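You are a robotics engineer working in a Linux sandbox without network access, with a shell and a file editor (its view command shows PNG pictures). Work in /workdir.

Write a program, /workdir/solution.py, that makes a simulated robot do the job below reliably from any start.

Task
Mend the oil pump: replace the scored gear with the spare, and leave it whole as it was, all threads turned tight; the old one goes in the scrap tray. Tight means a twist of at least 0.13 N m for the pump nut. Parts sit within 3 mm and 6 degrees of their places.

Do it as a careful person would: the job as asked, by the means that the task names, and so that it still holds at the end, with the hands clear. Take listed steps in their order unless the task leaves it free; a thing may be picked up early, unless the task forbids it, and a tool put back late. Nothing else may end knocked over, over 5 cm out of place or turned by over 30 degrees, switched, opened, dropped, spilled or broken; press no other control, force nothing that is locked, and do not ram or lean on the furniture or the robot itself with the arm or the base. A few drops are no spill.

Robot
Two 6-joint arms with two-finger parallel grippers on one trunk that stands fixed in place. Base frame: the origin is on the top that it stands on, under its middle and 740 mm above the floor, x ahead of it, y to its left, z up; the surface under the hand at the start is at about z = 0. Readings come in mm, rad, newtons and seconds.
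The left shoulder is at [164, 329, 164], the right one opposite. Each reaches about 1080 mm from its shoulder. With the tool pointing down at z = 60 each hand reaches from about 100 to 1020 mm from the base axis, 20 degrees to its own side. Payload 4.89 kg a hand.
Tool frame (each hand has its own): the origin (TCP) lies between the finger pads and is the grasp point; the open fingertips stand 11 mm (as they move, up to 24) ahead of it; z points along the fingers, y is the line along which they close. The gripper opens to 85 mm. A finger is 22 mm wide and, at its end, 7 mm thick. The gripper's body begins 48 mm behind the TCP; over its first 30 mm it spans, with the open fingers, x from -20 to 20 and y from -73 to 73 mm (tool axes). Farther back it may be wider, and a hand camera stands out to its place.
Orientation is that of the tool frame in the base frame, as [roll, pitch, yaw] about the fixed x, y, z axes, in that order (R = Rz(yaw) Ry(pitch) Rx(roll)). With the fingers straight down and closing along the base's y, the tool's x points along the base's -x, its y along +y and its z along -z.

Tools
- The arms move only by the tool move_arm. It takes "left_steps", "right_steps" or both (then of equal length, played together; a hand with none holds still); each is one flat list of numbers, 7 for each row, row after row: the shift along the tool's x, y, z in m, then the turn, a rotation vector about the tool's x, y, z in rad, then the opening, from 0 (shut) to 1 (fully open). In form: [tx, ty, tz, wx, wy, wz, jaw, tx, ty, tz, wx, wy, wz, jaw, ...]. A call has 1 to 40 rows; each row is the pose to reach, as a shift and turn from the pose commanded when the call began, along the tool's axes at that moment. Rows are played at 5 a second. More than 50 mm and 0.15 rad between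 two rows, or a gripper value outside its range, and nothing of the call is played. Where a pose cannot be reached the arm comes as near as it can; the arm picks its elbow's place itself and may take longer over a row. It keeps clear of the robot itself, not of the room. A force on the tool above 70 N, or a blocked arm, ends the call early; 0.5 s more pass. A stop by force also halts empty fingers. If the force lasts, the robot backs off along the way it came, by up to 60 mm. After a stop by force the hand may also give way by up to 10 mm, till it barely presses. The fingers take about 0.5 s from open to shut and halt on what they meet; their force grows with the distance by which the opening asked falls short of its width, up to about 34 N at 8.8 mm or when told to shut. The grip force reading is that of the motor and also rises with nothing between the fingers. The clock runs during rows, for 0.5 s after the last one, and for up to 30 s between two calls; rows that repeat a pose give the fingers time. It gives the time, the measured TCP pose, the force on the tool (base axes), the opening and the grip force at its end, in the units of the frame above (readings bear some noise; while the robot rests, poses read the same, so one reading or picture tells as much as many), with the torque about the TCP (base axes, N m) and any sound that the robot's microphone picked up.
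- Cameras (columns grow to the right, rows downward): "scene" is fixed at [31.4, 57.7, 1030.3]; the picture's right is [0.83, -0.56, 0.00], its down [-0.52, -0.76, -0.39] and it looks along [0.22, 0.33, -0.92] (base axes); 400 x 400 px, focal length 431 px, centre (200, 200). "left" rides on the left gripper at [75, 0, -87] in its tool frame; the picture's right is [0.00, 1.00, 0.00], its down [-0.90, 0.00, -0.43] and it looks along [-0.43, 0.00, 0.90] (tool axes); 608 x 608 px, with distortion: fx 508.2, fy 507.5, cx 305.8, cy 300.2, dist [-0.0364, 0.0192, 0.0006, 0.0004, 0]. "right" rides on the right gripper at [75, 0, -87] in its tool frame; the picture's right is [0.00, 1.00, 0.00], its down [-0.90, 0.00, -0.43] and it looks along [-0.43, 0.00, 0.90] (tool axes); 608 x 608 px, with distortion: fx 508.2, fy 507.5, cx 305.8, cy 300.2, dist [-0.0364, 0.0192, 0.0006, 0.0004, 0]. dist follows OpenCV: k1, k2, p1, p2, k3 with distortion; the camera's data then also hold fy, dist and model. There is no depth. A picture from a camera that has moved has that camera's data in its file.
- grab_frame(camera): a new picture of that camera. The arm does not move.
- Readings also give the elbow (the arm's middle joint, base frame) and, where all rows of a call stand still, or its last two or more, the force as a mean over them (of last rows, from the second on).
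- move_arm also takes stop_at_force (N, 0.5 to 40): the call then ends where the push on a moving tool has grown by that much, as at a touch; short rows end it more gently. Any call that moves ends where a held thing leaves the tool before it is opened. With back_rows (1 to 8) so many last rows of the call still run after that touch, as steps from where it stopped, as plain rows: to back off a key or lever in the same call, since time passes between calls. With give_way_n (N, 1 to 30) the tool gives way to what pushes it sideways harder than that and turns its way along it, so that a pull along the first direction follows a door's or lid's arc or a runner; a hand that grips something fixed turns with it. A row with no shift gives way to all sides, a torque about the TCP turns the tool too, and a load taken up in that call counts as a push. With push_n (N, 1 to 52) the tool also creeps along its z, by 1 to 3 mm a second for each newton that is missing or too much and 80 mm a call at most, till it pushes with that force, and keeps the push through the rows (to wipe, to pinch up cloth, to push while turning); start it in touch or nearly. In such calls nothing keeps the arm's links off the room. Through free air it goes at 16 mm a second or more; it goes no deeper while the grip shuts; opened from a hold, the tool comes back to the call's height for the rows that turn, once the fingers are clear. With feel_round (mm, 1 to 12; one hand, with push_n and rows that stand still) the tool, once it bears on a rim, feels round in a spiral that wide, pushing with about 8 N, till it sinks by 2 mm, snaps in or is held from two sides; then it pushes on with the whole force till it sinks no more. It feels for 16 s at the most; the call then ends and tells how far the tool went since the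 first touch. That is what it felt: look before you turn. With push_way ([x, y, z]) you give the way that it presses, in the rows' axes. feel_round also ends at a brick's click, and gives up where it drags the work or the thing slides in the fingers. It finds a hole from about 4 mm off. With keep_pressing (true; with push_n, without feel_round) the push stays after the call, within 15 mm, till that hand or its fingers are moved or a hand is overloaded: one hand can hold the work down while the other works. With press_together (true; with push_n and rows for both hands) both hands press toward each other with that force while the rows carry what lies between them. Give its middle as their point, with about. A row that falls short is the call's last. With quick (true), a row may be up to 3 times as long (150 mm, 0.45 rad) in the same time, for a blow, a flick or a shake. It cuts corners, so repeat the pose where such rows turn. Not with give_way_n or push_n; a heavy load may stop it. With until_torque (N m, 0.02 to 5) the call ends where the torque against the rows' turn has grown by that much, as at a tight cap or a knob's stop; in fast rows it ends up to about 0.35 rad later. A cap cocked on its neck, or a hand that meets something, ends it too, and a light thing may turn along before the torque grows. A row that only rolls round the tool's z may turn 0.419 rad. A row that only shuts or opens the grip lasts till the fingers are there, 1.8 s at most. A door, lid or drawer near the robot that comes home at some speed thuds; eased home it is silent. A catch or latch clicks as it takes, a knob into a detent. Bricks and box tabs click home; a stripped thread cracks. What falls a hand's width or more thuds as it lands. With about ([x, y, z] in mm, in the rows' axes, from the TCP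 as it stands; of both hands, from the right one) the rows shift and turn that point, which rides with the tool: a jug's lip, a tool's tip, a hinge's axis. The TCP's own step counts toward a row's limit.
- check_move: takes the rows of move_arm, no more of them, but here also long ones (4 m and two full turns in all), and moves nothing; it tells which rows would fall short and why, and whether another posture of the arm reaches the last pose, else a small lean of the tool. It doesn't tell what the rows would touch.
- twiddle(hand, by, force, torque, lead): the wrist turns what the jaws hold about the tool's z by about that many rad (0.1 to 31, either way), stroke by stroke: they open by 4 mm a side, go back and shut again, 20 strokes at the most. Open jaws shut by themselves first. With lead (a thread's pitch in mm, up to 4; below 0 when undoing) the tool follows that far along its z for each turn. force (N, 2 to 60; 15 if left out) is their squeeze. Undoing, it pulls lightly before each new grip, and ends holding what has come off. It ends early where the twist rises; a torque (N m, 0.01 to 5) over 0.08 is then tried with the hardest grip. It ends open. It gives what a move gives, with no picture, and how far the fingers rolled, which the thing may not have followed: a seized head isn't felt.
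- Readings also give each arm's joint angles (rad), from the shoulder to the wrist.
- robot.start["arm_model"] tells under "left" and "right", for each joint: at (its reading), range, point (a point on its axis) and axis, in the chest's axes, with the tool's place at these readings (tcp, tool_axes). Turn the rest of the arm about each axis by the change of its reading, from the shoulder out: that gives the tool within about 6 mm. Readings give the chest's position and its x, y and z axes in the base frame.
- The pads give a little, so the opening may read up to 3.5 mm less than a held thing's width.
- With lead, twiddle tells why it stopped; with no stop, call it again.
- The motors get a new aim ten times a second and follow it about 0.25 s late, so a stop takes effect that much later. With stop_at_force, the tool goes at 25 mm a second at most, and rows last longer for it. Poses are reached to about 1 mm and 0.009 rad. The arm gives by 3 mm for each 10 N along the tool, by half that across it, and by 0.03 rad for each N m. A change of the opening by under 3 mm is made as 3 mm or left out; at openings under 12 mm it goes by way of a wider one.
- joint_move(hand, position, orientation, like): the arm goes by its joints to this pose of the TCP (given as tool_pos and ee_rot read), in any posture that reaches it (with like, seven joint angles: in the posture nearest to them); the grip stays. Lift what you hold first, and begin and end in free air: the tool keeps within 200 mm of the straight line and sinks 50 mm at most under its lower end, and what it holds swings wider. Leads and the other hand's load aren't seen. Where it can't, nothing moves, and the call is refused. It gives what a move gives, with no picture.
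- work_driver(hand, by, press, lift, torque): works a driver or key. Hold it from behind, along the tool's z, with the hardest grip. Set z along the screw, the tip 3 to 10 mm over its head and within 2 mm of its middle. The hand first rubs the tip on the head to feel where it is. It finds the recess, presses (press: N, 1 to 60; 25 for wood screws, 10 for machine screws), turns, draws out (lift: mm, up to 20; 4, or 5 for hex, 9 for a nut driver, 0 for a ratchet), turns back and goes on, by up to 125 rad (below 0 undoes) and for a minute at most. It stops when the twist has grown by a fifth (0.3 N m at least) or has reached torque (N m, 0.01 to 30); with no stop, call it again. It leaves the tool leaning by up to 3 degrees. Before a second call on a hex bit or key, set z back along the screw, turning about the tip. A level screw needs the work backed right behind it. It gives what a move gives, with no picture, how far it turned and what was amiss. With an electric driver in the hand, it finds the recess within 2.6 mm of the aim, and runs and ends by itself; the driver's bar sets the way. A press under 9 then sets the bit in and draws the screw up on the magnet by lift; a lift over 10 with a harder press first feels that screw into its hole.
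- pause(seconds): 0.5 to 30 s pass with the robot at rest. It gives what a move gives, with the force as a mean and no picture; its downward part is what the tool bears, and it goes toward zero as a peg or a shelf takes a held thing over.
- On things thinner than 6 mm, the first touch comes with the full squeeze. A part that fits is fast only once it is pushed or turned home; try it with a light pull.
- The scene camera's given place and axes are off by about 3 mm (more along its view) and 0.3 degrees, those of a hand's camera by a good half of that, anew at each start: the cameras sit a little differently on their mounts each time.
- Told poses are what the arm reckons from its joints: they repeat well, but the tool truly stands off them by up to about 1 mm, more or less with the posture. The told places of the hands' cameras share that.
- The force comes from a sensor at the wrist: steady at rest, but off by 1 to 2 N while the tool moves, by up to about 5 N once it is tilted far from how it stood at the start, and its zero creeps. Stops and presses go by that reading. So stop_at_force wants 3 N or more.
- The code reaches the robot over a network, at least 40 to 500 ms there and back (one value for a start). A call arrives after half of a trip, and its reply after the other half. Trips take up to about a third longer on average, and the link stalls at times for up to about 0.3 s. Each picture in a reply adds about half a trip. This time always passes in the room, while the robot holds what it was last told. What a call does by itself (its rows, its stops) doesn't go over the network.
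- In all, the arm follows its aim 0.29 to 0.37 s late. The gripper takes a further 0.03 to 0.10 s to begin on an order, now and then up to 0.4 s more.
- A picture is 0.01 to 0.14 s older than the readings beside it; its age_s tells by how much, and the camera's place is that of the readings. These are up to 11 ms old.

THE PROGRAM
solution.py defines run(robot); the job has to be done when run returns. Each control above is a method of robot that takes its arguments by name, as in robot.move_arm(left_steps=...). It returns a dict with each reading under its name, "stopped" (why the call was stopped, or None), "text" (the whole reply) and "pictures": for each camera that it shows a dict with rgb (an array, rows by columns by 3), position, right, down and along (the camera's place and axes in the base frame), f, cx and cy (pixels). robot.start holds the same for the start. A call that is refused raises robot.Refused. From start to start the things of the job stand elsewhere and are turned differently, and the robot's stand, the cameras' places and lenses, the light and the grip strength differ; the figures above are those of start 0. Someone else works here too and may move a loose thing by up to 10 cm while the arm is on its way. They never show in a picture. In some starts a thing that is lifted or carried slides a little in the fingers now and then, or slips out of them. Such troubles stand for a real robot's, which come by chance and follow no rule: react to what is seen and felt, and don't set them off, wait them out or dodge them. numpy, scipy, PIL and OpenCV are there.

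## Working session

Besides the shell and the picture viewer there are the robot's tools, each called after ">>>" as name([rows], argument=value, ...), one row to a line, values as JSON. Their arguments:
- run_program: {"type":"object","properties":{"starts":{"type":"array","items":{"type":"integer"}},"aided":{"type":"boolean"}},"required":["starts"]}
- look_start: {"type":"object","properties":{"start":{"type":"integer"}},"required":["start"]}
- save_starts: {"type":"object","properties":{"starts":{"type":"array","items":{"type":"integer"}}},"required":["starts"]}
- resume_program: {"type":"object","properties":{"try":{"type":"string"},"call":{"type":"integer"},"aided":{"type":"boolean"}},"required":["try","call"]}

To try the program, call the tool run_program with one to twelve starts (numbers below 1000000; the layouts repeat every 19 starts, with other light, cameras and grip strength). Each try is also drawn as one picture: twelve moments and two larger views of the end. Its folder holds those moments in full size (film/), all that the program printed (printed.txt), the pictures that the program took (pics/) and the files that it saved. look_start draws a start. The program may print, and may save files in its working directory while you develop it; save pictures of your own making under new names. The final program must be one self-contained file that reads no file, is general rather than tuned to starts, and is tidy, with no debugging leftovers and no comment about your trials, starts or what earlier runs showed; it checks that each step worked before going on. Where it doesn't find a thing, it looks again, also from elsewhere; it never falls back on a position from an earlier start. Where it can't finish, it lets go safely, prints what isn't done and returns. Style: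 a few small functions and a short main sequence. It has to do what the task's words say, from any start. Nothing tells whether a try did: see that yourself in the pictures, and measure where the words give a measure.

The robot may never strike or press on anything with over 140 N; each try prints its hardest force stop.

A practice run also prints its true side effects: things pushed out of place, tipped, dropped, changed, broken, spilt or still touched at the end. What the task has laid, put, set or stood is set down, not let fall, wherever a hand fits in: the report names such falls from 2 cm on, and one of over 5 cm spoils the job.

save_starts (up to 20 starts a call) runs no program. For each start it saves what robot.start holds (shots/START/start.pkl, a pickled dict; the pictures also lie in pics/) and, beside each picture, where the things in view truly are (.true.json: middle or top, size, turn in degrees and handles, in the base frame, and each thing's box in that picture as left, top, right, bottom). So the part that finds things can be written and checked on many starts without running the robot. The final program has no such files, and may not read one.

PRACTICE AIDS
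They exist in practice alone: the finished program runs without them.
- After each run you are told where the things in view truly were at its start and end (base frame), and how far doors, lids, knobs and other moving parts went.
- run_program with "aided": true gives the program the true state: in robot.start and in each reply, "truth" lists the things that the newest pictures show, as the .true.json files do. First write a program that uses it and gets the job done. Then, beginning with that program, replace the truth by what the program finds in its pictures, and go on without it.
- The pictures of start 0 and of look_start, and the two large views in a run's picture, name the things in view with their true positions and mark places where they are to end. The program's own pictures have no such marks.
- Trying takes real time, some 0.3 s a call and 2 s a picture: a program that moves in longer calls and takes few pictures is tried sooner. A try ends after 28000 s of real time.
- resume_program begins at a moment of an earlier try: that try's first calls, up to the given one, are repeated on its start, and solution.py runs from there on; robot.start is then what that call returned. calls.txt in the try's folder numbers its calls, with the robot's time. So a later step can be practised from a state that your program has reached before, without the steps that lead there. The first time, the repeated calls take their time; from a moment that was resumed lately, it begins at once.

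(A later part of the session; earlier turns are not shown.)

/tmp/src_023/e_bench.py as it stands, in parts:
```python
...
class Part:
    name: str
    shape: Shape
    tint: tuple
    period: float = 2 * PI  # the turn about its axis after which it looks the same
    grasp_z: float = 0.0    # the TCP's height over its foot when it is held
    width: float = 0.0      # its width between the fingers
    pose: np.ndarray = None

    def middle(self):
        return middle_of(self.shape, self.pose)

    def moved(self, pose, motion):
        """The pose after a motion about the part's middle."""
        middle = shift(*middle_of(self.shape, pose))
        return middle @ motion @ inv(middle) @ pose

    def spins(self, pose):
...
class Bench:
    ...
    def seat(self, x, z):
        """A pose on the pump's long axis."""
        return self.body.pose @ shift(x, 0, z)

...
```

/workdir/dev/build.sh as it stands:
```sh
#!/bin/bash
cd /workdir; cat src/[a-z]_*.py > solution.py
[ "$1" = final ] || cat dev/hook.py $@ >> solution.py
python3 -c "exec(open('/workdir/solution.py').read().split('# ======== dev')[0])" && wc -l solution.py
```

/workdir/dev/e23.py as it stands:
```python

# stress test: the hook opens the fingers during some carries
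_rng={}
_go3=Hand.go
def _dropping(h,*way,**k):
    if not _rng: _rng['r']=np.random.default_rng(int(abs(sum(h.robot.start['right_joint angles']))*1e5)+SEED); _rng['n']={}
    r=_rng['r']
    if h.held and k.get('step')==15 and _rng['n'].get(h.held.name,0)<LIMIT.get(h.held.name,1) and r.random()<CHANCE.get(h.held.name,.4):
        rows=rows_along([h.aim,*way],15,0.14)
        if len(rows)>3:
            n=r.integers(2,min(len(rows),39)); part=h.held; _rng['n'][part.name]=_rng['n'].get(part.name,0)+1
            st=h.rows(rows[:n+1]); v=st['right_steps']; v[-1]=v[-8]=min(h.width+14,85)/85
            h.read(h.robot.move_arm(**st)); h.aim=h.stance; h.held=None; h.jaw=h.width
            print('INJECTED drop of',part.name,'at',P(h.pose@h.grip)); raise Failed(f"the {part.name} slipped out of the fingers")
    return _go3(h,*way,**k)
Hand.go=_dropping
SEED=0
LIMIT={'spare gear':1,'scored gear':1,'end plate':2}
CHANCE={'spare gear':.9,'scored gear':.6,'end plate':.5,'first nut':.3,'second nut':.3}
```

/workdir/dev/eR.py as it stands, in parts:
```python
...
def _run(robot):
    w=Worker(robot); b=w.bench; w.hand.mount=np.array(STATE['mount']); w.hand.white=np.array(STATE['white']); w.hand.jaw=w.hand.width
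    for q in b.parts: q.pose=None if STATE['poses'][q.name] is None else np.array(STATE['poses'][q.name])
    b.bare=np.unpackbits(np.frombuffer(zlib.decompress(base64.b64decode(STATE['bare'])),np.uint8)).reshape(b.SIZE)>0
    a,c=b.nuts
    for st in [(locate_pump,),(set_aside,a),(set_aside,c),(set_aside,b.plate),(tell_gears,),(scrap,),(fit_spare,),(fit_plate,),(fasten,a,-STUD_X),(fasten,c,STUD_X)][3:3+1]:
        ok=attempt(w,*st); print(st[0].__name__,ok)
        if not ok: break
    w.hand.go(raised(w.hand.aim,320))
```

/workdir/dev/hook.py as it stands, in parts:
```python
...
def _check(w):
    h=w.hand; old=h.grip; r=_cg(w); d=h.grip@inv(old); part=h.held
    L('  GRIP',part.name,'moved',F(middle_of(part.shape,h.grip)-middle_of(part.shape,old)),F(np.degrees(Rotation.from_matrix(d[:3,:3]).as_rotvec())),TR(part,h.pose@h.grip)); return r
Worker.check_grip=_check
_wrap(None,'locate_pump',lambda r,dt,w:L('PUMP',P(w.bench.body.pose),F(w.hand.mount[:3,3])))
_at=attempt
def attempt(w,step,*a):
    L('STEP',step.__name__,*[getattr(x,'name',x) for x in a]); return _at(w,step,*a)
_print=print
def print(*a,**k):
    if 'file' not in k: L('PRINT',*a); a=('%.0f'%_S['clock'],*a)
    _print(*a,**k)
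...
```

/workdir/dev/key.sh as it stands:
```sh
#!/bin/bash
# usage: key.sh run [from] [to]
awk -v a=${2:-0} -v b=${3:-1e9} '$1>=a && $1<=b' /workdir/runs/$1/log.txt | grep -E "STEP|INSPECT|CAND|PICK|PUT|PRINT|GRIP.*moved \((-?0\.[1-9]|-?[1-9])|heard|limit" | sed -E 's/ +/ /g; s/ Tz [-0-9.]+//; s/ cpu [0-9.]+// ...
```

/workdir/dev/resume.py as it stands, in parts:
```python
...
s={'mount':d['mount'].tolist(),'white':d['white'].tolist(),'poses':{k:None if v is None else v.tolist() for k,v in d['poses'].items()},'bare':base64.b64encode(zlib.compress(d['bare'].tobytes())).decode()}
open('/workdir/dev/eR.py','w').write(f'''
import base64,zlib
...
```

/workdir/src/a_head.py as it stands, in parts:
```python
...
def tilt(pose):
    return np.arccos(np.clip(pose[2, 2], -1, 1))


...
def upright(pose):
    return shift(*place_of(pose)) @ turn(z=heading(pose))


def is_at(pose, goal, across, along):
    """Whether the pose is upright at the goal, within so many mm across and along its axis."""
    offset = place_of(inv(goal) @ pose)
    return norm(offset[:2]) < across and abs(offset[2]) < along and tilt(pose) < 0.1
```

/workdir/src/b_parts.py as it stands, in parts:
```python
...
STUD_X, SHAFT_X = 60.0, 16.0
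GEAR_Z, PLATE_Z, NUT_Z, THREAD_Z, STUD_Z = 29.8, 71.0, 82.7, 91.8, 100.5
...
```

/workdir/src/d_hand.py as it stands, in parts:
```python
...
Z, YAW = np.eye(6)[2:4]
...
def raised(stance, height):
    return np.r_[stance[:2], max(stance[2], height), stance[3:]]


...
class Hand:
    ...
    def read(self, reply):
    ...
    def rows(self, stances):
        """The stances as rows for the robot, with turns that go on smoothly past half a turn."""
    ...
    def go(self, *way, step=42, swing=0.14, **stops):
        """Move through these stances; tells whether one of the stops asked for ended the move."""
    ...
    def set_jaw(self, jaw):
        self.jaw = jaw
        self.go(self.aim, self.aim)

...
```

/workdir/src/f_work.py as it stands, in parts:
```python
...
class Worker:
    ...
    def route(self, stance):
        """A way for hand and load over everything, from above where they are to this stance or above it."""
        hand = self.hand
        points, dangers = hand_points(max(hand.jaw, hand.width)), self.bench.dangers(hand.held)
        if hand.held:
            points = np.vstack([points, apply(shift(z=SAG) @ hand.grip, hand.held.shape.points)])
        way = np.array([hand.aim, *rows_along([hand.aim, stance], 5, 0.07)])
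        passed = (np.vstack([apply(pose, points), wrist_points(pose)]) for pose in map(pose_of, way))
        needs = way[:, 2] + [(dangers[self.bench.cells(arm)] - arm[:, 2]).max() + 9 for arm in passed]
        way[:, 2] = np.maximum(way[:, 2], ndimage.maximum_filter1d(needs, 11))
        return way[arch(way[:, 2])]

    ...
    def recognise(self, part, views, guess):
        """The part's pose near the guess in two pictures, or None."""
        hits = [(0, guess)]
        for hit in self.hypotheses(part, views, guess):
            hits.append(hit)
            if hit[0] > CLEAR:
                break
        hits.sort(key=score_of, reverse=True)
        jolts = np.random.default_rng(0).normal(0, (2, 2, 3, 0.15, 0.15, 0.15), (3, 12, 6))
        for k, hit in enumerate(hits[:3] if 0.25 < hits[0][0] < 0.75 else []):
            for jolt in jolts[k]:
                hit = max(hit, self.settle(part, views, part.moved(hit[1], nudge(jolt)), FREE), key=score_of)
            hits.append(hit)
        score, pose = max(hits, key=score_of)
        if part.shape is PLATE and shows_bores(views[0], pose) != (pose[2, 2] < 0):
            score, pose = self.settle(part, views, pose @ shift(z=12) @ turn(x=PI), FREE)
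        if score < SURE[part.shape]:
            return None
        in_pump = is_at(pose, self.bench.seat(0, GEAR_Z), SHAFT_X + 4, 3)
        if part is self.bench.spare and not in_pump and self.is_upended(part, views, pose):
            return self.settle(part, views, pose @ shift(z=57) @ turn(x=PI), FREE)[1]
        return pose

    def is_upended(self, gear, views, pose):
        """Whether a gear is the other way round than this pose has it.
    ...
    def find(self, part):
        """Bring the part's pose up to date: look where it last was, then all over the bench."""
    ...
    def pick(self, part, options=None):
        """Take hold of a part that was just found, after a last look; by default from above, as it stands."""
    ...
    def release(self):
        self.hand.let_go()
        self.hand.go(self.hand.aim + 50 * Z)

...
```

>>> run_program(starts=[31,32,33,34,35,36,37,38,39,40,41,42])

```text
start 31: the program ran to its end; ended at 757 s after 443 calls; force stops 0; side effects: none; picture: runs/029_start31/film.png
truly, at the start (base frame, mm): spare middle [323.0, 139.0, 29.0], turned -55.0 degrees; pump end plate middle [250.0, 55.0, 81.0], turned -90.0 degrees; pump nut middle [250.0, 115.0, 90.0], turned -90.0 degrees; pump nut middle [250.0, -5.0, 90.0], turned -90.0 degrees; scrap tray top [290.0, 315.0, 4.0], turned -90.0 degrees; leaflet middle [515.0, 111.0, 133.0], turned -100.0 degrees; starter motor middle [849.0, -111.0, 182.0], turned -100.0 degrees; leaflet middle [489.0, -375.0, 133.0], turned -90.0 degrees; water pump middle [857.0, 159.0, 179.0], turned -70.0 degrees
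truly, at the end (base frame, mm): pump end plate middle [250.0, 55.0, 81.0], turned -90.0 degrees; pump nut middle [250.0, 115.0, 90.0], turned -162.0 degrees; pump nut middle [250.0, -5.0, 90.0], turned -160.0 degrees; scored gear middle [286.0, 300.0, 33.0], turned -102.0 degrees; scrap tray top [290.0, 315.0, 4.0], turned -90.0 degrees; gear block middle [160.0, 255.0, 12.0], turned -90.0 degrees; leaflet middle [515.0, 111.0, 133.0], turned -100.0 degrees; scrap tray middle [290.0, 315.0, 13.0], turned -90.0 degrees
758 The pump is mended.

start 32: the program ran to its end; ended at 878 s after 536 calls; force stops 0; side effects: none; picture: runs/029_start32/film.png
truly, at the start (base frame, mm): spare middle [228.0, 112.0, 29.0], turned 82.0 degrees; pump end plate middle [350.0, 55.0, 81.0], turned -90.0 degrees; pump nut middle [350.0, 115.0, 90.0], turned -90.0 degrees; pump nut middle [350.0, -5.0, 90.0], turned -90.0 degrees; scrap tray top [390.0, 315.0, 4.0], turned -90.0 degrees; leaflet middle [592.0, 178.0, 133.0], turned -87.0 degrees; shop rag middle [958.0, 379.0, 154.0], its own corners [[955.0, 274.0, 143.0], [944.0, 377.0, 141.0], [985.0, 495.0, 141.0], [922.0, 369.0, 141.0]], 42% lying open; scrap tray middle [390.0, 315.0, 13.0], turned -90.0 degrees; starter motor middle [949.0, -111.0, 182.0], turned -100.0 degrees; leaflet middle [589.0, -375.0, 133.0], turned -90.0 degrees
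truly, at the end (base frame, mm): pump end plate middle [350.0, 56.0, 81.0], turned -90.0 degrees; pump nut middle [350.0, 115.0, 90.0], turned -129.0 degrees; pump nut middle [350.0, -5.0, 90.0], turned -127.0 degrees; scored gear middle [384.0, 302.0, 33.0], turned -79.0 degrees; scrap tray top [390.0, 315.0, 4.0], turned -90.0 degrees; gear block middle [260.0, 255.0, 12.0], turned -90.0 degrees; leaflet middle [592.0, 178.0, 133.0], turned -87.0 degrees; scrap tray middle [390.0, 315.0, 13.0], turned -90.0 degrees; outlet holder middle [255.0, -190.0, 40.0], turned -90.0 degrees
166 Trouble: the first nut slipped out of the fingers
517 Trouble: the first nut slipped out of the fingers
878 The pump is mended.

start 33: the program ran to its end; ended at 973 s after 456 calls; force stops 0; side effects: none; picture: runs/029_start33/film.png
truly, at the start (base frame, mm): spare middle [128.0, 153.0, 29.0], turned -25.0 degrees; pump end plate middle [350.0, 55.0, 81.0], turned -90.0 degrees; pump nut middle [350.0, 115.0, 90.0], turned -90.0 degrees; pump nut middle [350.0, -5.0, 90.0], turned -90.0 degrees; scrap tray top [390.0, 315.0, 4.0], turned -90.0 degrees; leaflet middle [621.0, 123.0, 133.0], turned -82.0 degrees; leaflet middle [589.0, -375.0, 133.0], turned -90.0 degrees; scrap tray middle [390.0, 315.0, 13.0], turned -90.0 degrees; starter motor middle [949.0, -111.0, 182.0], turned -100.0 degrees; outlet holder middle [255.0, -190.0, 40.0], turned -90.0 degrees
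truly, at the end (base frame, mm): pump end plate middle [350.0, 55.0, 81.0], turned -90.0 degrees; pump nut middle [350.0, 115.0, 90.0], turned -130.0 degrees; pump nut middle [350.0, -5.0, 90.0], turned -128.0 degrees; scored gear middle [384.0, 302.0, 33.0], turned -79.0 degrees; scrap tray top [390.0, 315.0, 4.0], turned -90.0 degrees; gear block middle [260.0, 255.0, 12.0], turned -90.0 degrees; scrap tray middle [390.0, 315.0, 13.0], turned -90.0 degrees; leaflet middle [621.0, 123.0, 133.0], turned -82.0 degrees; outlet holder middle [255.0, -190.0, 40.0], turned -90.0 degrees
973 The pump is mended.

start 34: the program ran to its end; ended at 811 s after 443 calls; force stops 0; side effects: none; picture: runs/029_start34/film.png
truly, at the start (base frame, mm): spare middle [337.0, 253.0, 29.0], turned 134.0 degrees; pump end plate middle [300.0, 105.0, 81.0], turned -90.0 degrees; pump nut middle [300.0, 165.0, 90.0], turned -90.0 degrees; pump nut middle [300.0, 45.0, 90.0], turned -90.0 degrees; scrap tray top [340.0, 365.0, 4.0], turned -90.0 degrees; leaflet middle [531.0, 214.0, 133.0], turned -86.0 degrees; starter motor middle [899.0, -61.0, 182.0], turned -100.0 degrees; leaflet middle [539.0, -325.0, 133.0], turned -90.0 degrees; scrap tray middle [340.0, 365.0, 13.0], turned -90.0 degrees; water pump middle [907.0, 209.0, 179.0], turned -70.0 degrees
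truly, at the end (base frame, mm): pump end plate middle [299.0, 105.0, 81.0], turned -90.0 degrees; pump nut middle [300.0, 165.0, 90.0], turned 171.0 degrees; pump nut middle [300.0, 45.0, 90.0], turned -69.0 degrees; scored gear middle [334.0, 351.0, 33.0], turned -75.0 degrees; scrap tray top [340.0, 365.0, 4.0], turned -90.0 degrees; gear block middle [210.0, 305.0, 12.0], turned -90.0 degrees; leaflet middle [531.0, 214.0, 133.0], turned -86.0 degrees; scrap tray middle [340.0, 365.0, 13.0], turned -90.0 degrees; outlet holder middle [205.0, -140.0, 40.0], turned -90.0 degrees
811 The pump is mended.

start 35: the program ran to its end; ended at 835 s after 443 calls; force stops 0; side effects: none; picture: runs/029_start35/film.png
truly, at the start (base frame, mm): spare middle [457.0, 158.0, 29.0], turned -30.0 degrees; pump end plate middle [350.0, 55.0, 81.0], turned -90.0 degrees; pump nut middle [350.0, 115.0, 90.0], turned -90.0 degrees; pump nut middle [350.0, -5.0, 90.0], turned -90.0 degrees; scrap tray top [390.0, 315.0, 4.0], turned -90.0 degrees; leaflet middle [643.0, 64.0, 133.0], turned -89.0 degrees; outlet holder middle [255.0, -190.0, 40.0], turned -90.0 degrees; outlet holder middle [255.0, -265.0, 40.0], turned -90.0 degrees; leaflet middle [589.0, -375.0, 133.0], turned -90.0 degrees; scrap tray middle [390.0, 315.0, 13.0], turned -90.0 degrees; shop rag middle [958.0, 379.0, 154.0], its own corners [[955.0, 274.0, 143.0], [944.0, 377.0, 141.0], [985.0, 495.0, 141.0], [922.0, 369.0, 141.0]], 42% lying open
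truly, at the end (base frame, mm): pump end plate middle [350.0, 55.0, 81.0], turned -90.0 degrees; pump nut middle [350.0, 115.0, 90.0], turned -72.0 degrees; pump nut middle [350.0, -5.0, 90.0], turned -131.0 degrees; scored gear middle [385.0, 302.0, 33.0], turned -80.0 degrees; scrap tray top [390.0, 315.0, 4.0], turned -90.0 degrees; gear block middle [260.0, 255.0, 12.0], turned -90.0 degrees; scrap tray middle [390.0, 315.0, 13.0], turned -90.0 degrees; leaflet middle [643.0, 64.0, 133.0], turned -89.0 degrees; outlet holder middle [255.0, -190.0, 40.0], turned -90.0 degrees
835 The pump is mended.

start 36: the program ran to its end; ended at 1019 s after 467 calls; force stops 0; side effects: none; picture: runs/029_start36/film.png
truly, at the start (base frame, mm): spare middle [447.0, 34.0, 29.0], turned -21.0 degrees; pump end plate middle [350.0, 55.0, 81.0], turned -90.0 degrees; pump nut middle [350.0, 115.0, 90.0], turned -90.0 degrees; pump nut middle [350.0, -5.0, 90.0], turned -90.0 degrees; scrap tray top [373.0, 248.0, 4.0], turned -4.0 degrees; leaflet middle [617.0, 125.0, 133.0], turned -83.0 degrees; scrap tray middle [373.0, 248.0, 13.0], turned -4.0 degrees; leaflet middle [589.0, -375.0, 133.0], turned -90.0 degrees; gear block middle [260.0, 255.0, 12.0], turned -90.0 degrees; starter motor middle [949.0, -111.0, 182.0], turned -100.0 degrees; outlet holder middle [255.0, -190.0, 40.0], turned -90.0 degrees; outlet holder middle [255.0, -265.0, 40.0], turned -90.0 degrees
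truly, at the end (base frame, mm): pump end plate middle [350.0, 55.0, 81.0], turned -90.0 degrees; pump nut middle [350.0, 115.0, 90.0], turned 171.0 degrees; pump nut middle [350.0, -5.0, 90.0], turned -134.0 degrees; scored gear middle [367.0, 234.0, 33.0], turned -82.0 degrees; scrap tray top [373.0, 248.0, 4.0], turned -4.0 degrees; outlet holder middle [255.0, -190.0, 40.0], turned -90.0 degrees; leaflet middle [617.0, 125.0, 133.0], turned -83.0 degrees; scrap tray middle [373.0, 248.0, 13.0], turned -4.0 degrees; outlet holder middle [255.0, -265.0, 40.0], turned -90.0 degrees; gear block middle [260.0, 255.0, 12.0], turned -90.0 degrees
200 Trouble: the first nut slipped out of the fingers
1019 The pump is mended.

start 37: the program ran to its end; ended at 864 s after 449 calls; force stops 0; side effects: none; picture: runs/029_start37/film.png
truly, at the start (base frame, mm): spare middle [180.0, 319.0, 29.0], turned 167.0 degrees; pump end plate middle [350.0, 55.0, 81.0], turned -90.0 degrees; pump nut middle [350.0, 115.0, 90.0], turned -90.0 degrees; pump nut middle [350.0, -5.0, 90.0], turned -90.0 degrees; scrap tray top [374.0, 226.0, 4.0], turned -161.0 degrees; leaflet middle [601.0, 216.0, 133.0], turned -98.0 degrees; outlet holder middle [255.0, -190.0, 40.0], turned -90.0 degrees; scrap tray middle [374.0, 226.0, 13.0], turned -161.0 degrees
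truly, at the end (base frame, mm): pump end plate middle [349.0, 55.0, 81.0], turned -90.0 degrees; pump nut middle [350.0, 115.0, 90.0], turned -162.0 degrees; pump nut middle [350.0, -5.0, 90.0], turned -135.0 degrees; scored gear middle [368.0, 213.0, 33.0], turned -80.0 degrees; scrap tray top [374.0, 226.0, 4.0], turned -161.0 degrees; outlet holder middle [255.0, -190.0, 40.0], turned -90.0 degrees; scrap tray middle [374.0, 226.0, 13.0], turned -161.0 degrees; outlet holder middle [255.0, -265.0, 40.0], turned -90.0 degrees; gear block middle [260.0, 255.0, 12.0], turned -90.0 degrees; leaflet middle [601.0, 216.0, 133.0], turned -98.0 degrees
864 The pump is mended.

start 38: the program ran to its end; ended at 753 s after 461 calls; force stops 0; side effects: none; picture: runs/029_start38/film.png
truly, at the start (base frame, mm): spare middle [92.0, 253.0, 29.0], turned 96.0 degrees; pump end plate middle [300.0, 105.0, 81.0], turned -90.0 degrees; pump nut middle [300.0, 165.0, 90.0], turned -90.0 degrees; pump nut middle [300.0, 45.0, 90.0], turned -90.0 degrees; scrap tray top [340.0, 365.0, 4.0], turned -90.0 degrees; leaflet middle [571.0, 224.0, 133.0], turned -86.0 degrees; outlet holder middle [205.0, -140.0, 40.0], turned -90.0 degrees; outlet holder middle [205.0, -215.0, 40.0], turned -90.0 degrees
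truly, at the end (base frame, mm): pump end plate middle [299.0, 105.0, 81.0], turned -90.0 degrees; pump nut middle [300.0, 165.0, 90.0], turned -160.0 degrees; pump nut middle [300.0, 45.0, 90.0], turned -71.0 degrees; scored gear middle [335.0, 352.0, 33.0], turned -75.0 degrees; scrap tray top [340.0, 365.0, 4.0], turned -90.0 degrees; gear block middle [210.0, 305.0, 12.0], turned -90.0 degrees; scrap tray middle [340.0, 365.0, 13.0], turned -90.0 degrees; leaflet middle [571.0, 224.0, 133.0], turned -86.0 degrees; outlet holder middle [205.0, -140.0, 40.0], turned -90.0 degrees
753 The pump is mended.

start 39: the program ran to its end; ended at 906 s after 458 calls; force stops 0; side effects: none; picture: runs/029_start39/film.png
truly, at the start (base frame, mm): spare middle [245.0, 124.0, 29.0], turned 112.0 degrees; pump end plate middle [350.0, 55.0, 81.0], turned -90.0 degrees; pump nut middle [350.0, 115.0, 90.0], turned -90.0 degrees; pump nut middle [350.0, -5.0, 90.0], turned -90.0 degrees; scrap tray top [390.0, 315.0, 4.0], turned -90.0 degrees; leaflet middle [603.0, 126.0, 133.0], turned -85.0 degrees; leaflet middle [589.0, -375.0, 133.0], turned -90.0 degrees; scrap tray middle [390.0, 315.0, 13.0], turned -90.0 degrees
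truly, at the end (base frame, mm): pump end plate middle [350.0, 55.0, 81.0], turned -90.0 degrees; pump nut middle [350.0, 115.0, 90.0], turned -179.0 degrees; pump nut middle [350.0, -5.0, 90.0], turned -135.0 degrees; scored gear middle [385.0, 301.0, 33.0], turned -81.0 degrees; scrap tray top [390.0, 315.0, 4.0], turned -90.0 degrees; leaflet middle [603.0, 126.0, 133.0], turned -85.0 degrees; gear block middle [260.0, 255.0, 12.0], turned -90.0 degrees; scrap tray middle [390.0, 315.0, 13.0], turned -90.0 degrees
906 The pump is mended.

start 40: the program ran to its end; ended at 874 s after 444 calls; force stops 0; side effects: none; picture: runs/029_start40/film.png
truly, at the start (base frame, mm): spare middle [120.0, 152.0, 29.0], turned 74.0 degrees; pump end plate middle [350.0, 55.0, 81.0], turned -90.0 degrees; scrap tray top [397.0, 212.0, 4.0], turned -95.0 degrees; leaflet middle [616.0, 116.0, 133.0], turned -82.0 degrees; shop rag middle [958.0, 379.0, 154.0], its own corners [[955.0, 274.0, 143.0], [944.0, 377.0, 141.0], [985.0, 495.0, 141.0], [922.0, 369.0, 141.0]], 42% lying open; leaflet middle [589.0, -375.0, 133.0], turned -90.0 degrees; starter motor middle [949.0, -111.0, 182.0], turned -100.0 degrees; scrap tray middle [397.0, 212.0, 13.0], turned -95.0 degrees
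truly, at the end (base frame, mm): pump end plate middle [351.0, 55.0, 81.0], turned -90.0 degrees; pump nut middle [350.0, 115.0, 90.0], turned 170.0 degrees; pump nut middle [350.0, -5.0, 90.0], turned -133.0 degrees; scored gear middle [390.0, 199.0, 33.0], turned -84.0 degrees; scrap tray top [397.0, 212.0, 4.0], turned -95.0 degrees; outlet holder middle [255.0, -190.0, 40.0], turned -90.0 degrees; scrap tray middle [397.0, 212.0, 13.0], turned -95.0 degrees; leaflet middle [616.0, 116.0, 133.0], turned -82.0 degrees; outlet holder middle [255.0, -265.0, 40.0], turned -90.0 degrees; gear block middle [260.0, 255.0, 12.0], turned -90.0 degrees
874 The pump is mended.

start 41: the program ran to its end; ended at 897 s after 508 calls; force stops 0; side effects: none; picture: runs/029_start41/film.png
truly, at the start (base frame, mm): spare middle [365.0, 206.0, 29.0], turned 144.0 degrees; pump end plate middle [350.0, 55.0, 81.0], turned -90.0 degrees; pump nut middle [350.0, 115.0, 90.0], turned -90.0 degrees; pump nut middle [350.0, -5.0, 90.0], turned -90.0 degrees; scrap tray top [390.0, 315.0, 4.0], turned -90.0 degrees; leaflet middle [574.0, 135.0, 133.0], turned -86.0 degrees; outlet holder middle [255.0, -190.0, 40.0], turned -90.0 degrees; shop rag middle [958.0, 379.0, 154.0], its own corners [[955.0, 274.0, 143.0], [944.0, 377.0, 141.0], [985.0, 495.0, 141.0], [922.0, 369.0, 141.0]], 42% lying open; scrap tray middle [390.0, 315.0, 13.0], turned -90.0 degrees; outlet holder middle [255.0, -265.0, 40.0], turned -90.0 degrees
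truly, at the end (base frame, mm): pump end plate middle [350.0, 55.0, 81.0], turned -90.0 degrees; pump nut middle [350.0, 115.0, 90.0], turned -131.0 degrees; pump nut middle [350.0, -5.0, 90.0], turned -165.0 degrees; scored gear middle [384.0, 302.0, 33.0], turned -79.0 degrees; scrap tray top [390.0, 315.0, 4.0], turned -90.0 degrees; outlet holder middle [255.0, -190.0, 40.0], turned -90.0 degrees; leaflet middle [574.0, 135.0, 133.0], turned -86.0 degrees; outlet holder middle [255.0, -265.0, 40.0], turned -90.0 degrees; gear block middle [260.0, 255.0, 12.0], turned -90.0 degrees; scrap tray middle [390.0, 315.0, 13.0], turned -90.0 degrees
311 Trouble: the second nut slipped out of the fingers
897 The pump is mended.

start 42: the program ran to its end; ended at 800 s after 483 calls; force stops 0; side effects: none; picture: runs/029_start42/film.png
truly, at the start (base frame, mm): spare middle [155.0, 32.0, 29.0], turned 165.0 degrees; pump end plate middle [300.0, 105.0, 81.0], turned -90.0 degrees; pump nut middle [300.0, 165.0, 90.0], turned -90.0 degrees; pump nut middle [300.0, 45.0, 90.0], turned -90.0 degrees; scrap tray top [340.0, 365.0, 4.0], turned -90.0 degrees; leaflet middle [563.0, 161.0, 133.0], turned -92.0 degrees; scrap tray middle [340.0, 365.0, 13.0], turned -90.0 degrees; starter motor middle [900.0, -60.0, 182.0], turned -100.0 degrees; gear block middle [210.0, 305.0, 12.0], turned -90.0 degrees; leaflet middle [539.0, -325.0, 133.0], turned -90.0 degrees; water pump middle [907.0, 210.0, 179.0], turned -70.0 degrees
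truly, at the end (base frame, mm): pump end plate middle [301.0, 105.0, 81.0], turned -90.0 degrees; pump nut middle [300.0, 165.0, 90.0], turned -132.0 degrees; pump nut middle [300.0, 45.0, 90.0], turned -158.0 degrees; scored gear middle [336.0, 351.0, 33.0], turned -73.0 degrees; scrap tray top [340.0, 365.0, 4.0], turned -90.0 degrees; gear block middle [210.0, 305.0, 12.0], turned -90.0 degrees; leaflet middle [563.0, 161.0, 133.0], turned -92.0 degrees; scrap tray middle [340.0, 365.0, 13.0], turned -90.0 degrees; outlet holder middle [205.0, -140.0, 40.0], turned -90.0 degrees
800 The pump is mended.
```

```bash
cd /workdir; for s in $(seq 31 42); do echo -n "$s: "; grep "INSPECT spare" runs/029_start$s/log.txt | tail -1 | awk '{printf "%s %s %s %s %s | ", $7,$8,$9,$10,$6}'; grep -E "twid" runs/029_start$s/log.txt | sed -E 's/.*Tz ([-0-9.]+) /\1 /' | cut -c1-70 | tr '\n' ';'; echo; done; grep -h "twid" runs/029_start31/log.txt | cut -c1-420; grep -hE "heard" runs/029_*/log.txt | sed -E 's/.*heard/heard/' | sort | uniq -c; grep -c "upended True" runs/029_*/log.txt | tr '\n' ' ' | sed 's/runs.029_start//g; s/.log.txt//g'
```

```text
31: (249.5 37.2 30.8|36.1 0.0) True | -0.03 the twist at the wrist rose to the torque asked for fingers roll;-0.02 the twist at the wrist rose to the torque asked for fingers roll;
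32: (349.2 38.3 30.8|31.7 0.0) True | 0.01 the twist at the wrist rose to the torque asked for fingers rolle;0.01 the twist at the wrist rose to the torque asked for fingers rolle;
33: (348.7 38.0 29.4|36.9 0.0) True | 0.0 the twist at the wrist rose to the torque asked for fingers rolled;-0.01 the twist at the wrist rose to the torque asked for fingers roll;
34: (299.0 88.6 30.0|72.2 0.0) True | 0.02 the twist at the wrist rose to the torque asked for fingers rolle;0.02 the twist at the wrist rose to the torque asked for fingers rolle;
35: (350.3 36.6 30.6|36.4 0.0) True | 0.01 the twist at the wrist rose to the torque asked for fingers rolle;0.01 the twist at the wrist rose to the torque asked for fingers rolle;
36: (349.1 38.2 29.9|76.5 0.0) True | -0.02 the twist at the wrist rose to the torque asked for fingers roll;0.0 the twist at the wrist rose to the torque asked for fingers rolled;
37: (349.2 38.4 30.4|77.0 0.0) True | 0.01 the twist at the wrist rose to the torque asked for fingers rolle;0.02 the twist at the wrist rose to the torque asked for fingers rolle;
38: (298.3 88.8 29.9|72.2 0.0) True | 0.01 the twist at the wrist rose to the torque asked for fingers rolle;0.01 the twist at the wrist rose to the torque asked for fingers rolle;
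39: (350.4 37.8 29.8|66.5 0.0) True | -0.02 the twist at the wrist rose to the torque asked for fingers roll;-0.01 the twist at the wrist rose to the torque asked for fingers roll;
40: (351.0 37.9 30.1|36.8 0.0) True | -0.02 the twist at the wrist rose to the torque asked for fingers roll;-0.02 the twist at the wrist rose to the torque asked for fingers roll;
41: (348.9 38.5 29.9|35.8 0.0) True | -0.01 the twist at the wrist rose to the torque asked for fingers roll;-0.01 the twist at the wrist rose to the torque asked for fingers roll;
42: (299.5 87.8 30.4|36.1 0.0) True | 0.0 the twist at the wrist rose to the torque asked for fingers rolled;0.01 the twist at the wrist rose to the torque asked for fingers rolle;
 612.7 #372        twid 0 {'hand': 'right', 'by': 12, 'lead': 1.5, 'force': 30, 'torque': 0.22} (250.0 -4.8 109.6) y0.85 w 26.2 F (-0.6 -0.1 0.7) Tz -0.03 the twist at the wrist rose to the torque asked for fingers rolled: 3.334 strokes: 4
 750.5 #436        twid 0 {'hand': 'right', 'by': 12, 'lead': 1.5, 'force': 30, 'torque': 0.22} (249.9 115.2 111.1) y0.82 w 26.2 F (-0.5 0.1 0.5) Tz -0.02 the twist at the wrist rose to the torque asked for fingers rolled: 3.334 strokes: 4
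31:0 32:0 33:0 34:0 35:0 36:0 37:0 38:0 39:0 40:0 41:0 42:2 
```

View /workdir/runs/029_start32/film.png

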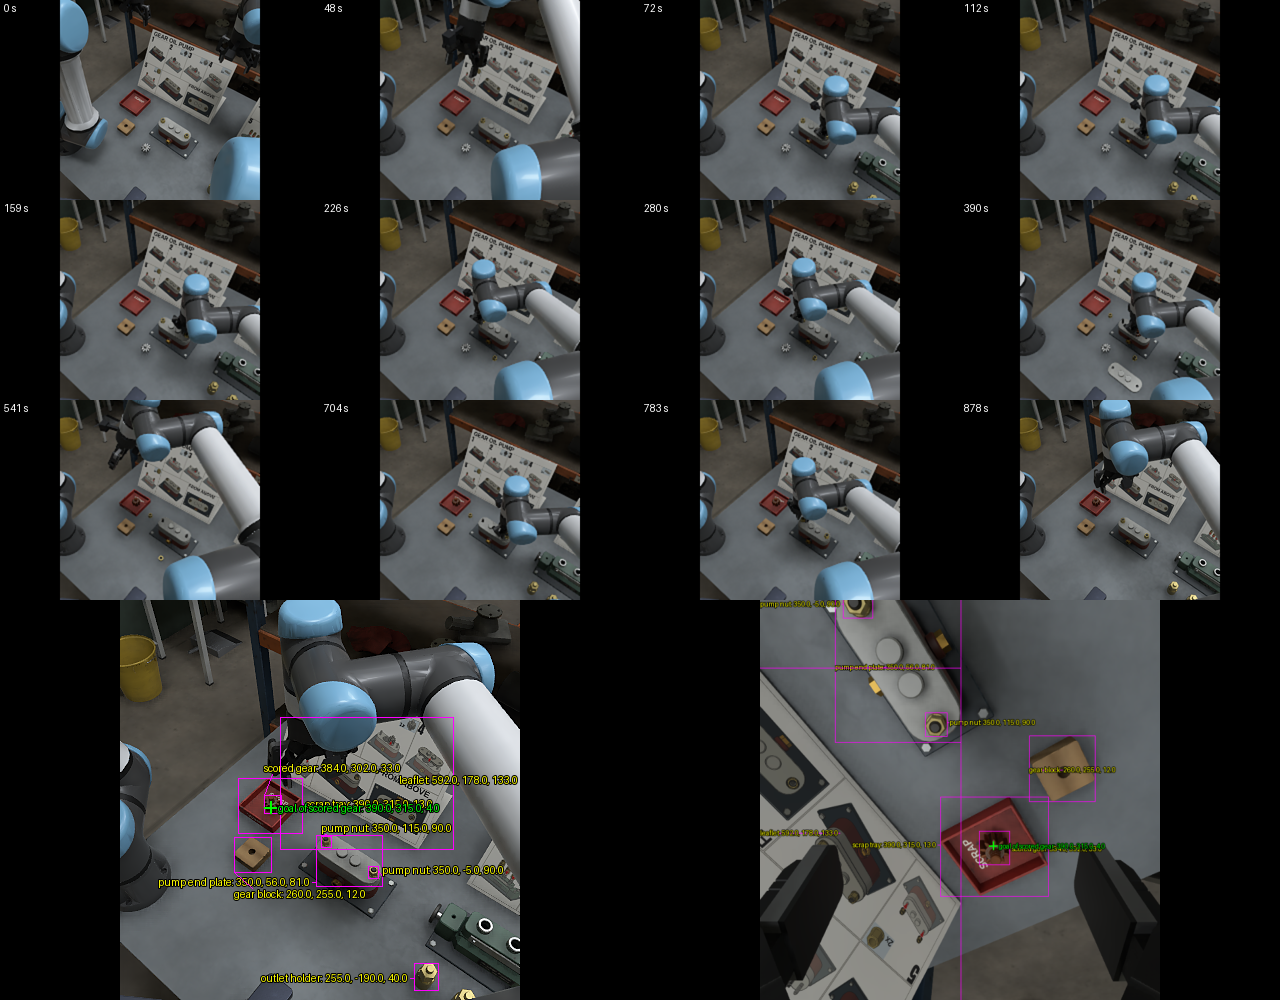

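```bash
cd /workdir && awk '/STEP fit_spare/,/STEP fit_plate/' runs/029_start42/log.txt | grep -E "STEP|INSPECT|CAND|PICK|PUT|PRINT|upended|settle .* 2 |choose [0-9]{3}" | sed -E 's/ +/ /g' | cut -c1-150; for s in 33 36; do echo == $s; dev/key.sh 029_start$s | grep -E "STEP|False|CAND" | cut -c1-140; done
```

```text
 388.2 #250 STEP fit_spare
 402.1 #262 CAND spare gear (155.2 31.1 -0.0|24.0 0.0) (262.2 176.5 -0.0|12.0 0.0) (186.4 202.1 0.0|0.0 0.0) cpu 3.2
 411.8 #267 settle spare gear 2 0.96 (154.9 31.2 0.7|21.0 0.2)
 411.8 #267 upended True
 411.8 #267 settle spare gear 2 0.94 (155.2 31.2 58.0|20.9 179.5)
 411.8 #267 INSPECT spare gear True (155.2 31.2 58.0|20.9 179.5) cpu 0.9
 411.8 #268 choose 1854 (161.55 36.44 39.13 0.68 0.75 0.01) w 39 cost 11.0 cpu 0.6
 423.5 #273 PICK spare gear (156.2 32.0 58.0|20.8 179.5) w 39.1
 423.5 #274 choose 132 (88.48 113.77 27.40 3.12 -0.85 0.00) w 39.1 cost 16.5 cpu 0.1
 435.5 #278 PUT (106.9 113.4 20.1|87.1 89.4) short 1.7
 445.2 #285 settle spare gear 2 0.89 (106.1 113.3 22.0|106.2 92.0)
 445.2 #285 settle spare gear 2 0.84 (49.4 114.8 19.6|94.3 89.4)
 445.2 #285 upended True
 445.2 #285 settle spare gear 2 0.88 (49.6 114.9 19.1|94.6 89.2)
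 445.2 #285 INSPECT spare gear True (49.6 114.9 19.1|94.6 89.2) cpu 1.0
 445.2 #286 choose 901 (83.06 115.57 30.64 3.06 -0.45 0.14) w 39 cost 1.3 cpu 0.3
 457.9 #291 PICK spare gear (49.5 115.5 19.1|94.1 89.2) w 39.1
 457.9 #292 choose 132 (53.37 149.99 34.09 -0.00 1.10 0.00) w 39.1 cost 0.6 cpu 0.1
 471.1 #296 PUT (42.8 149.6 0.3|-0.2 0.4) short 0.3
 478.8 #303 settle spare gear 2 0.94 (42.9 149.2 -0.1|-11.0 0.4)
 478.8 #303 upended False
 478.8 #303 INSPECT spare gear True (42.9 149.2 0.0|-11.0 0.0) cpu 0.7
 486.7 #309 PICK spare gear (42.8 149.4 0.0|-10.9 0.0) w 13.6
 502.7 #317 PUT (299.6 88.2 30.2|36.1 0.2) short 0.4
 508.8 #324 settle spare gear 2 1.08 (299.5 87.8 30.4|36.1 0.8)
 508.8 #324 INSPECT spare gear True (299.5 87.8 30.4|36.1 0.0) cpu 0.6
 508.8 #324 STEP fit_plate
== 33
 7.7 #1 STEP locate_pump
 45.0 #19 STEP set_aside first nut
 215.4 #101 STEP set_aside second nut
 380.9 #183 STEP set_aside end plate
 422.4 #205 STEP tell_gears
 425.1 #207 STEP scrap
 440.8 #217 CAND scrap tray (388.3 317.0 0.0|0.0 0.0)
 500.3 #250 STEP fit_spare
 519.7 #262 CAND spare gear (128.2 152.3 0.0|12.0 0.0) (304.9 -19.0 -0.0|30.0 0.0) (303.8 144.7 0.0|18.0 0.0)
 570.5 #288 STEP fit_plate
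 640.5 #327 STEP fasten first nut -60.0
 804.6 #391 STEP fasten second nut 60.0
== 36
 8.7 #1 STEP locate_pump
 43.6 #19 STEP set_aside first nut
 213.2 #107 INSPECT first nut False (350.0 115.6 90.0|57.2 0.4)
 226.3 #117 CAND first nut (233.7 93.4 -0.0|0.0 0.0) (249.0 -224.5 -0.0|-30.0 0.0) (389.2 48.9 92.9|-0.0 98.5)
 237.7 #122 STEP set_aside second nut
 394.9 #204 STEP set_aside end plate
 433.9 #226 STEP tell_gears
 436.9 #228 STEP scrap
 451.1 #238 CAND scrap tray (370.9 251.5 -0.0|-5.6 0.0) (371.0 279.2 -0.0|0.0 0.0) (370.7 216.8 -0.0|-5.6 0.0)
 506.0 #271 STEP fit_spare
 553.4 #283 CAND spare gear (446.2 33.6 -0.0|12.0 0.0) (306.7 237.5 0.0|0.0 0.0) (303.1 146.3 0.0|12.0 0.0)
 640.3 #316 STEP fit_plate
 681.8 #342 STEP fasten first nut -60.0
 843.7 #402 STEP fasten second nut 60.0
```

```bash
cd /workdir && python3 - <<'E'
def sub(f,a,b,n=1):
    s=open(f).read(); assert s.count(a)==n,(f,a,s.count(a)); open(f,'w').write(s.replace(a,b))
f='src/f_work.py'
sub(f,'''        in_pump = is_at(pose, self.bench.seat(0, GEAR_Z), SHAFT_X + 4, 3)
        if part is self.bench.spare and not in_pump and self.is_upended(part, views, pose):
''','''        upset = tilt(pose) > 0.1 or (part.handled and abs(pose[2, 3] - GEAR_Z) > 3)
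        if part is self.bench.spare and upset and self.is_upended(part, views, pose):
''')
sub(f,'''        hand = self.hand
        hand.set_jaw(width - 11''','''        hand, part.handled = self.hand, True
        hand.set_jaw(width - 11''')
sub('src/e_bench.py','''    pose: np.ndarray = None
''','''    pose: np.ndarray = None
    handled: bool = False
''')
E
cat > dev/e24.py <<'E'

def _run(robot):
    r=robot.grab_frame(camera='right'); print([(t['name'],t['centre'],t.get('tilt'),t.get('foot_top_z')) for t in r['truth'] if 'spare' in t['name']])
E
dev/build.sh dev/e24.py
```

```text
1449 solution.py
```

>>> resume_program(try="029_start42", call=324, aided=true)

```text
start 42: the program ran to its end; ended at 509 s after 1 calls; force stops 0; side effects: none; picture: runs/030_start42/film.png
truly, at the start (base frame, mm): spare middle [155.0, 32.0, 29.0], turned 165.0 degrees; pump end plate middle [300.0, 105.0, 81.0], turned -90.0 degrees; pump nut middle [300.0, 165.0, 90.0], turned -90.0 degrees; pump nut middle [300.0, 45.0, 90.0], turned -90.0 degrees; scrap tray top [340.0, 365.0, 4.0], turned -90.0 degrees; leaflet middle [563.0, 161.0, 133.0], turned -92.0 degrees; scrap tray middle [340.0, 365.0, 13.0], turned -90.0 degrees; starter motor middle [900.0, -60.0, 182.0], turned -100.0 degrees; gear block middle [210.0, 305.0, 12.0], turned -90.0 degrees; leaflet middle [539.0, -325.0, 133.0], turned -90.0 degrees; water pump middle [907.0, 210.0, 179.0], turned -70.0 degrees
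truly, at the end (base frame, mm): drive gear middle [300.0, 122.0, 52.0], turned -90.0 degrees; spare middle [300.0, 89.0, 59.0], turned -179.0 degrees; pump end plate middle [175.0, 162.0, 11.0], turned -90.0 degrees; pump nut middle [330.0, 258.0, 8.0], turned -121.0 degrees; pump nut middle [271.0, -41.0, 8.0], turned -120.0 degrees; scored gear middle [336.0, 351.0, 33.0], turned -73.0 degrees; scrap tray top [340.0, 365.0, 4.0], turned -90.0 degrees; gear block middle [210.0, 305.0, 12.0], turned -90.0 degrees; outlet holder middle [205.0, -140.0, 40.0], turned -90.0 degrees; leaflet middle [563.0, 161.0, 133.0], turned -92.0 degrees; scrap tray middle [340.0, 365.0, 13.0], turned -90.0 degrees; outlet holder middle [205.0, -215.0, 40.0], turned -90.0 degrees; outlet holder middle [205.0, -290.0, 40.0], turned -90.0 degrees
0 [('spare', [300.0, 89.0, 59.0], 0, [30.0, 88.0])]
```

```bash
cd /workdir && python3 dev/resume.py 029_start31 439 9 8 && python3 - <<'E'
s=open('/workdir/dev/eR.py').read()
s=s.replace("    w.hand.go(raised(w.hand.aim,320))\n",'''    h=w.hand
    for nut,way in ((a,-1),(c,1)):
        w.find(nut); nut.pose=upright(nut.pose); w.pick(nut); out=[]
        for k in range(9):
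            r=robot.move_arm(**h.rows([h.aim+way*0.03*YAW*min(k,1)]*3)); h.aim=h.aim+way*0.03*YAW*min(k,1); h.read(r)
            t=[t for t in robot.grab_frame(camera='right')['truth'] if 'nut' in t['name'] and abs(t['centre'][1]-nut.pose[1,3])<10]
            out.append('%.2f@%s'%(r['right_wrist_torque'][2],t[0]['yaw'] if t else '?'))
        print(nut.name,'tighten' if way<0 else 'undo',*out); w.release()
''')
open('/workdir/dev/eR.py','w').write(s)
E
dev/build.sh dev/eR.py
```

```text
1465 solution.py
```

>>> resume_program(try="029_start31", call=443, aided=true)

```text
start 31: the program ran to its end; ended at 812 s after 62 calls; force stops 0; side effects: none; picture: runs/031_start31/film.png
truly, at the start (base frame, mm): spare middle [323.0, 139.0, 29.0], turned -55.0 degrees; pump end plate middle [250.0, 55.0, 81.0], turned -90.0 degrees; pump nut middle [250.0, 115.0, 90.0], turned -90.0 degrees; pump nut middle [250.0, -5.0, 90.0], turned -90.0 degrees; scrap tray top [290.0, 315.0, 4.0], turned -90.0 degrees; leaflet middle [515.0, 111.0, 133.0], turned -100.0 degrees; starter motor middle [849.0, -111.0, 182.0], turned -100.0 degrees; leaflet middle [489.0, -375.0, 133.0], turned -90.0 degrees; water pump middle [857.0, 159.0, 179.0], turned -70.0 degrees
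truly, at the end (base frame, mm): pump end plate middle [250.0, 55.0, 81.0], turned -90.0 degrees; pump nut middle [250.0, 115.0, 90.0], turned -151.0 degrees; pump nut middle [250.0, -5.0, 90.0], turned -162.0 degrees; scored gear middle [286.0, 300.0, 33.0], turned -102.0 degrees; scrap tray top [290.0, 315.0, 4.0], turned -90.0 degrees; gear block middle [160.0, 255.0, 12.0], turned -90.0 degrees; scrap tray middle [290.0, 315.0, 13.0], turned -90.0 degrees; leaflet middle [515.0, 111.0, 133.0], turned -100.0 degrees
782 first nut tighten -0.07@-160.0 0.20@-161.0 0.24@-161.0 0.25@-161.0 0.26@-161.0 0.18@-162.0 0.26@-162.0 0.24@-162.0 0.19@-163.0
809 second nut undo -0.04@-162.0 -0.19@-162.0 -0.32@-161.0 -0.24@-160.0 -0.21@-158.0 -0.17@-157.0 -0.23@-155.0 -0.19@-153.0 -0.13@-151.0
```

```bash
cd /workdir && sed -i 's/^SEED=0/SEED=1/' dev/e23.py && dev/build.sh dev/e23.py
```

```text
1465 solution.py
```

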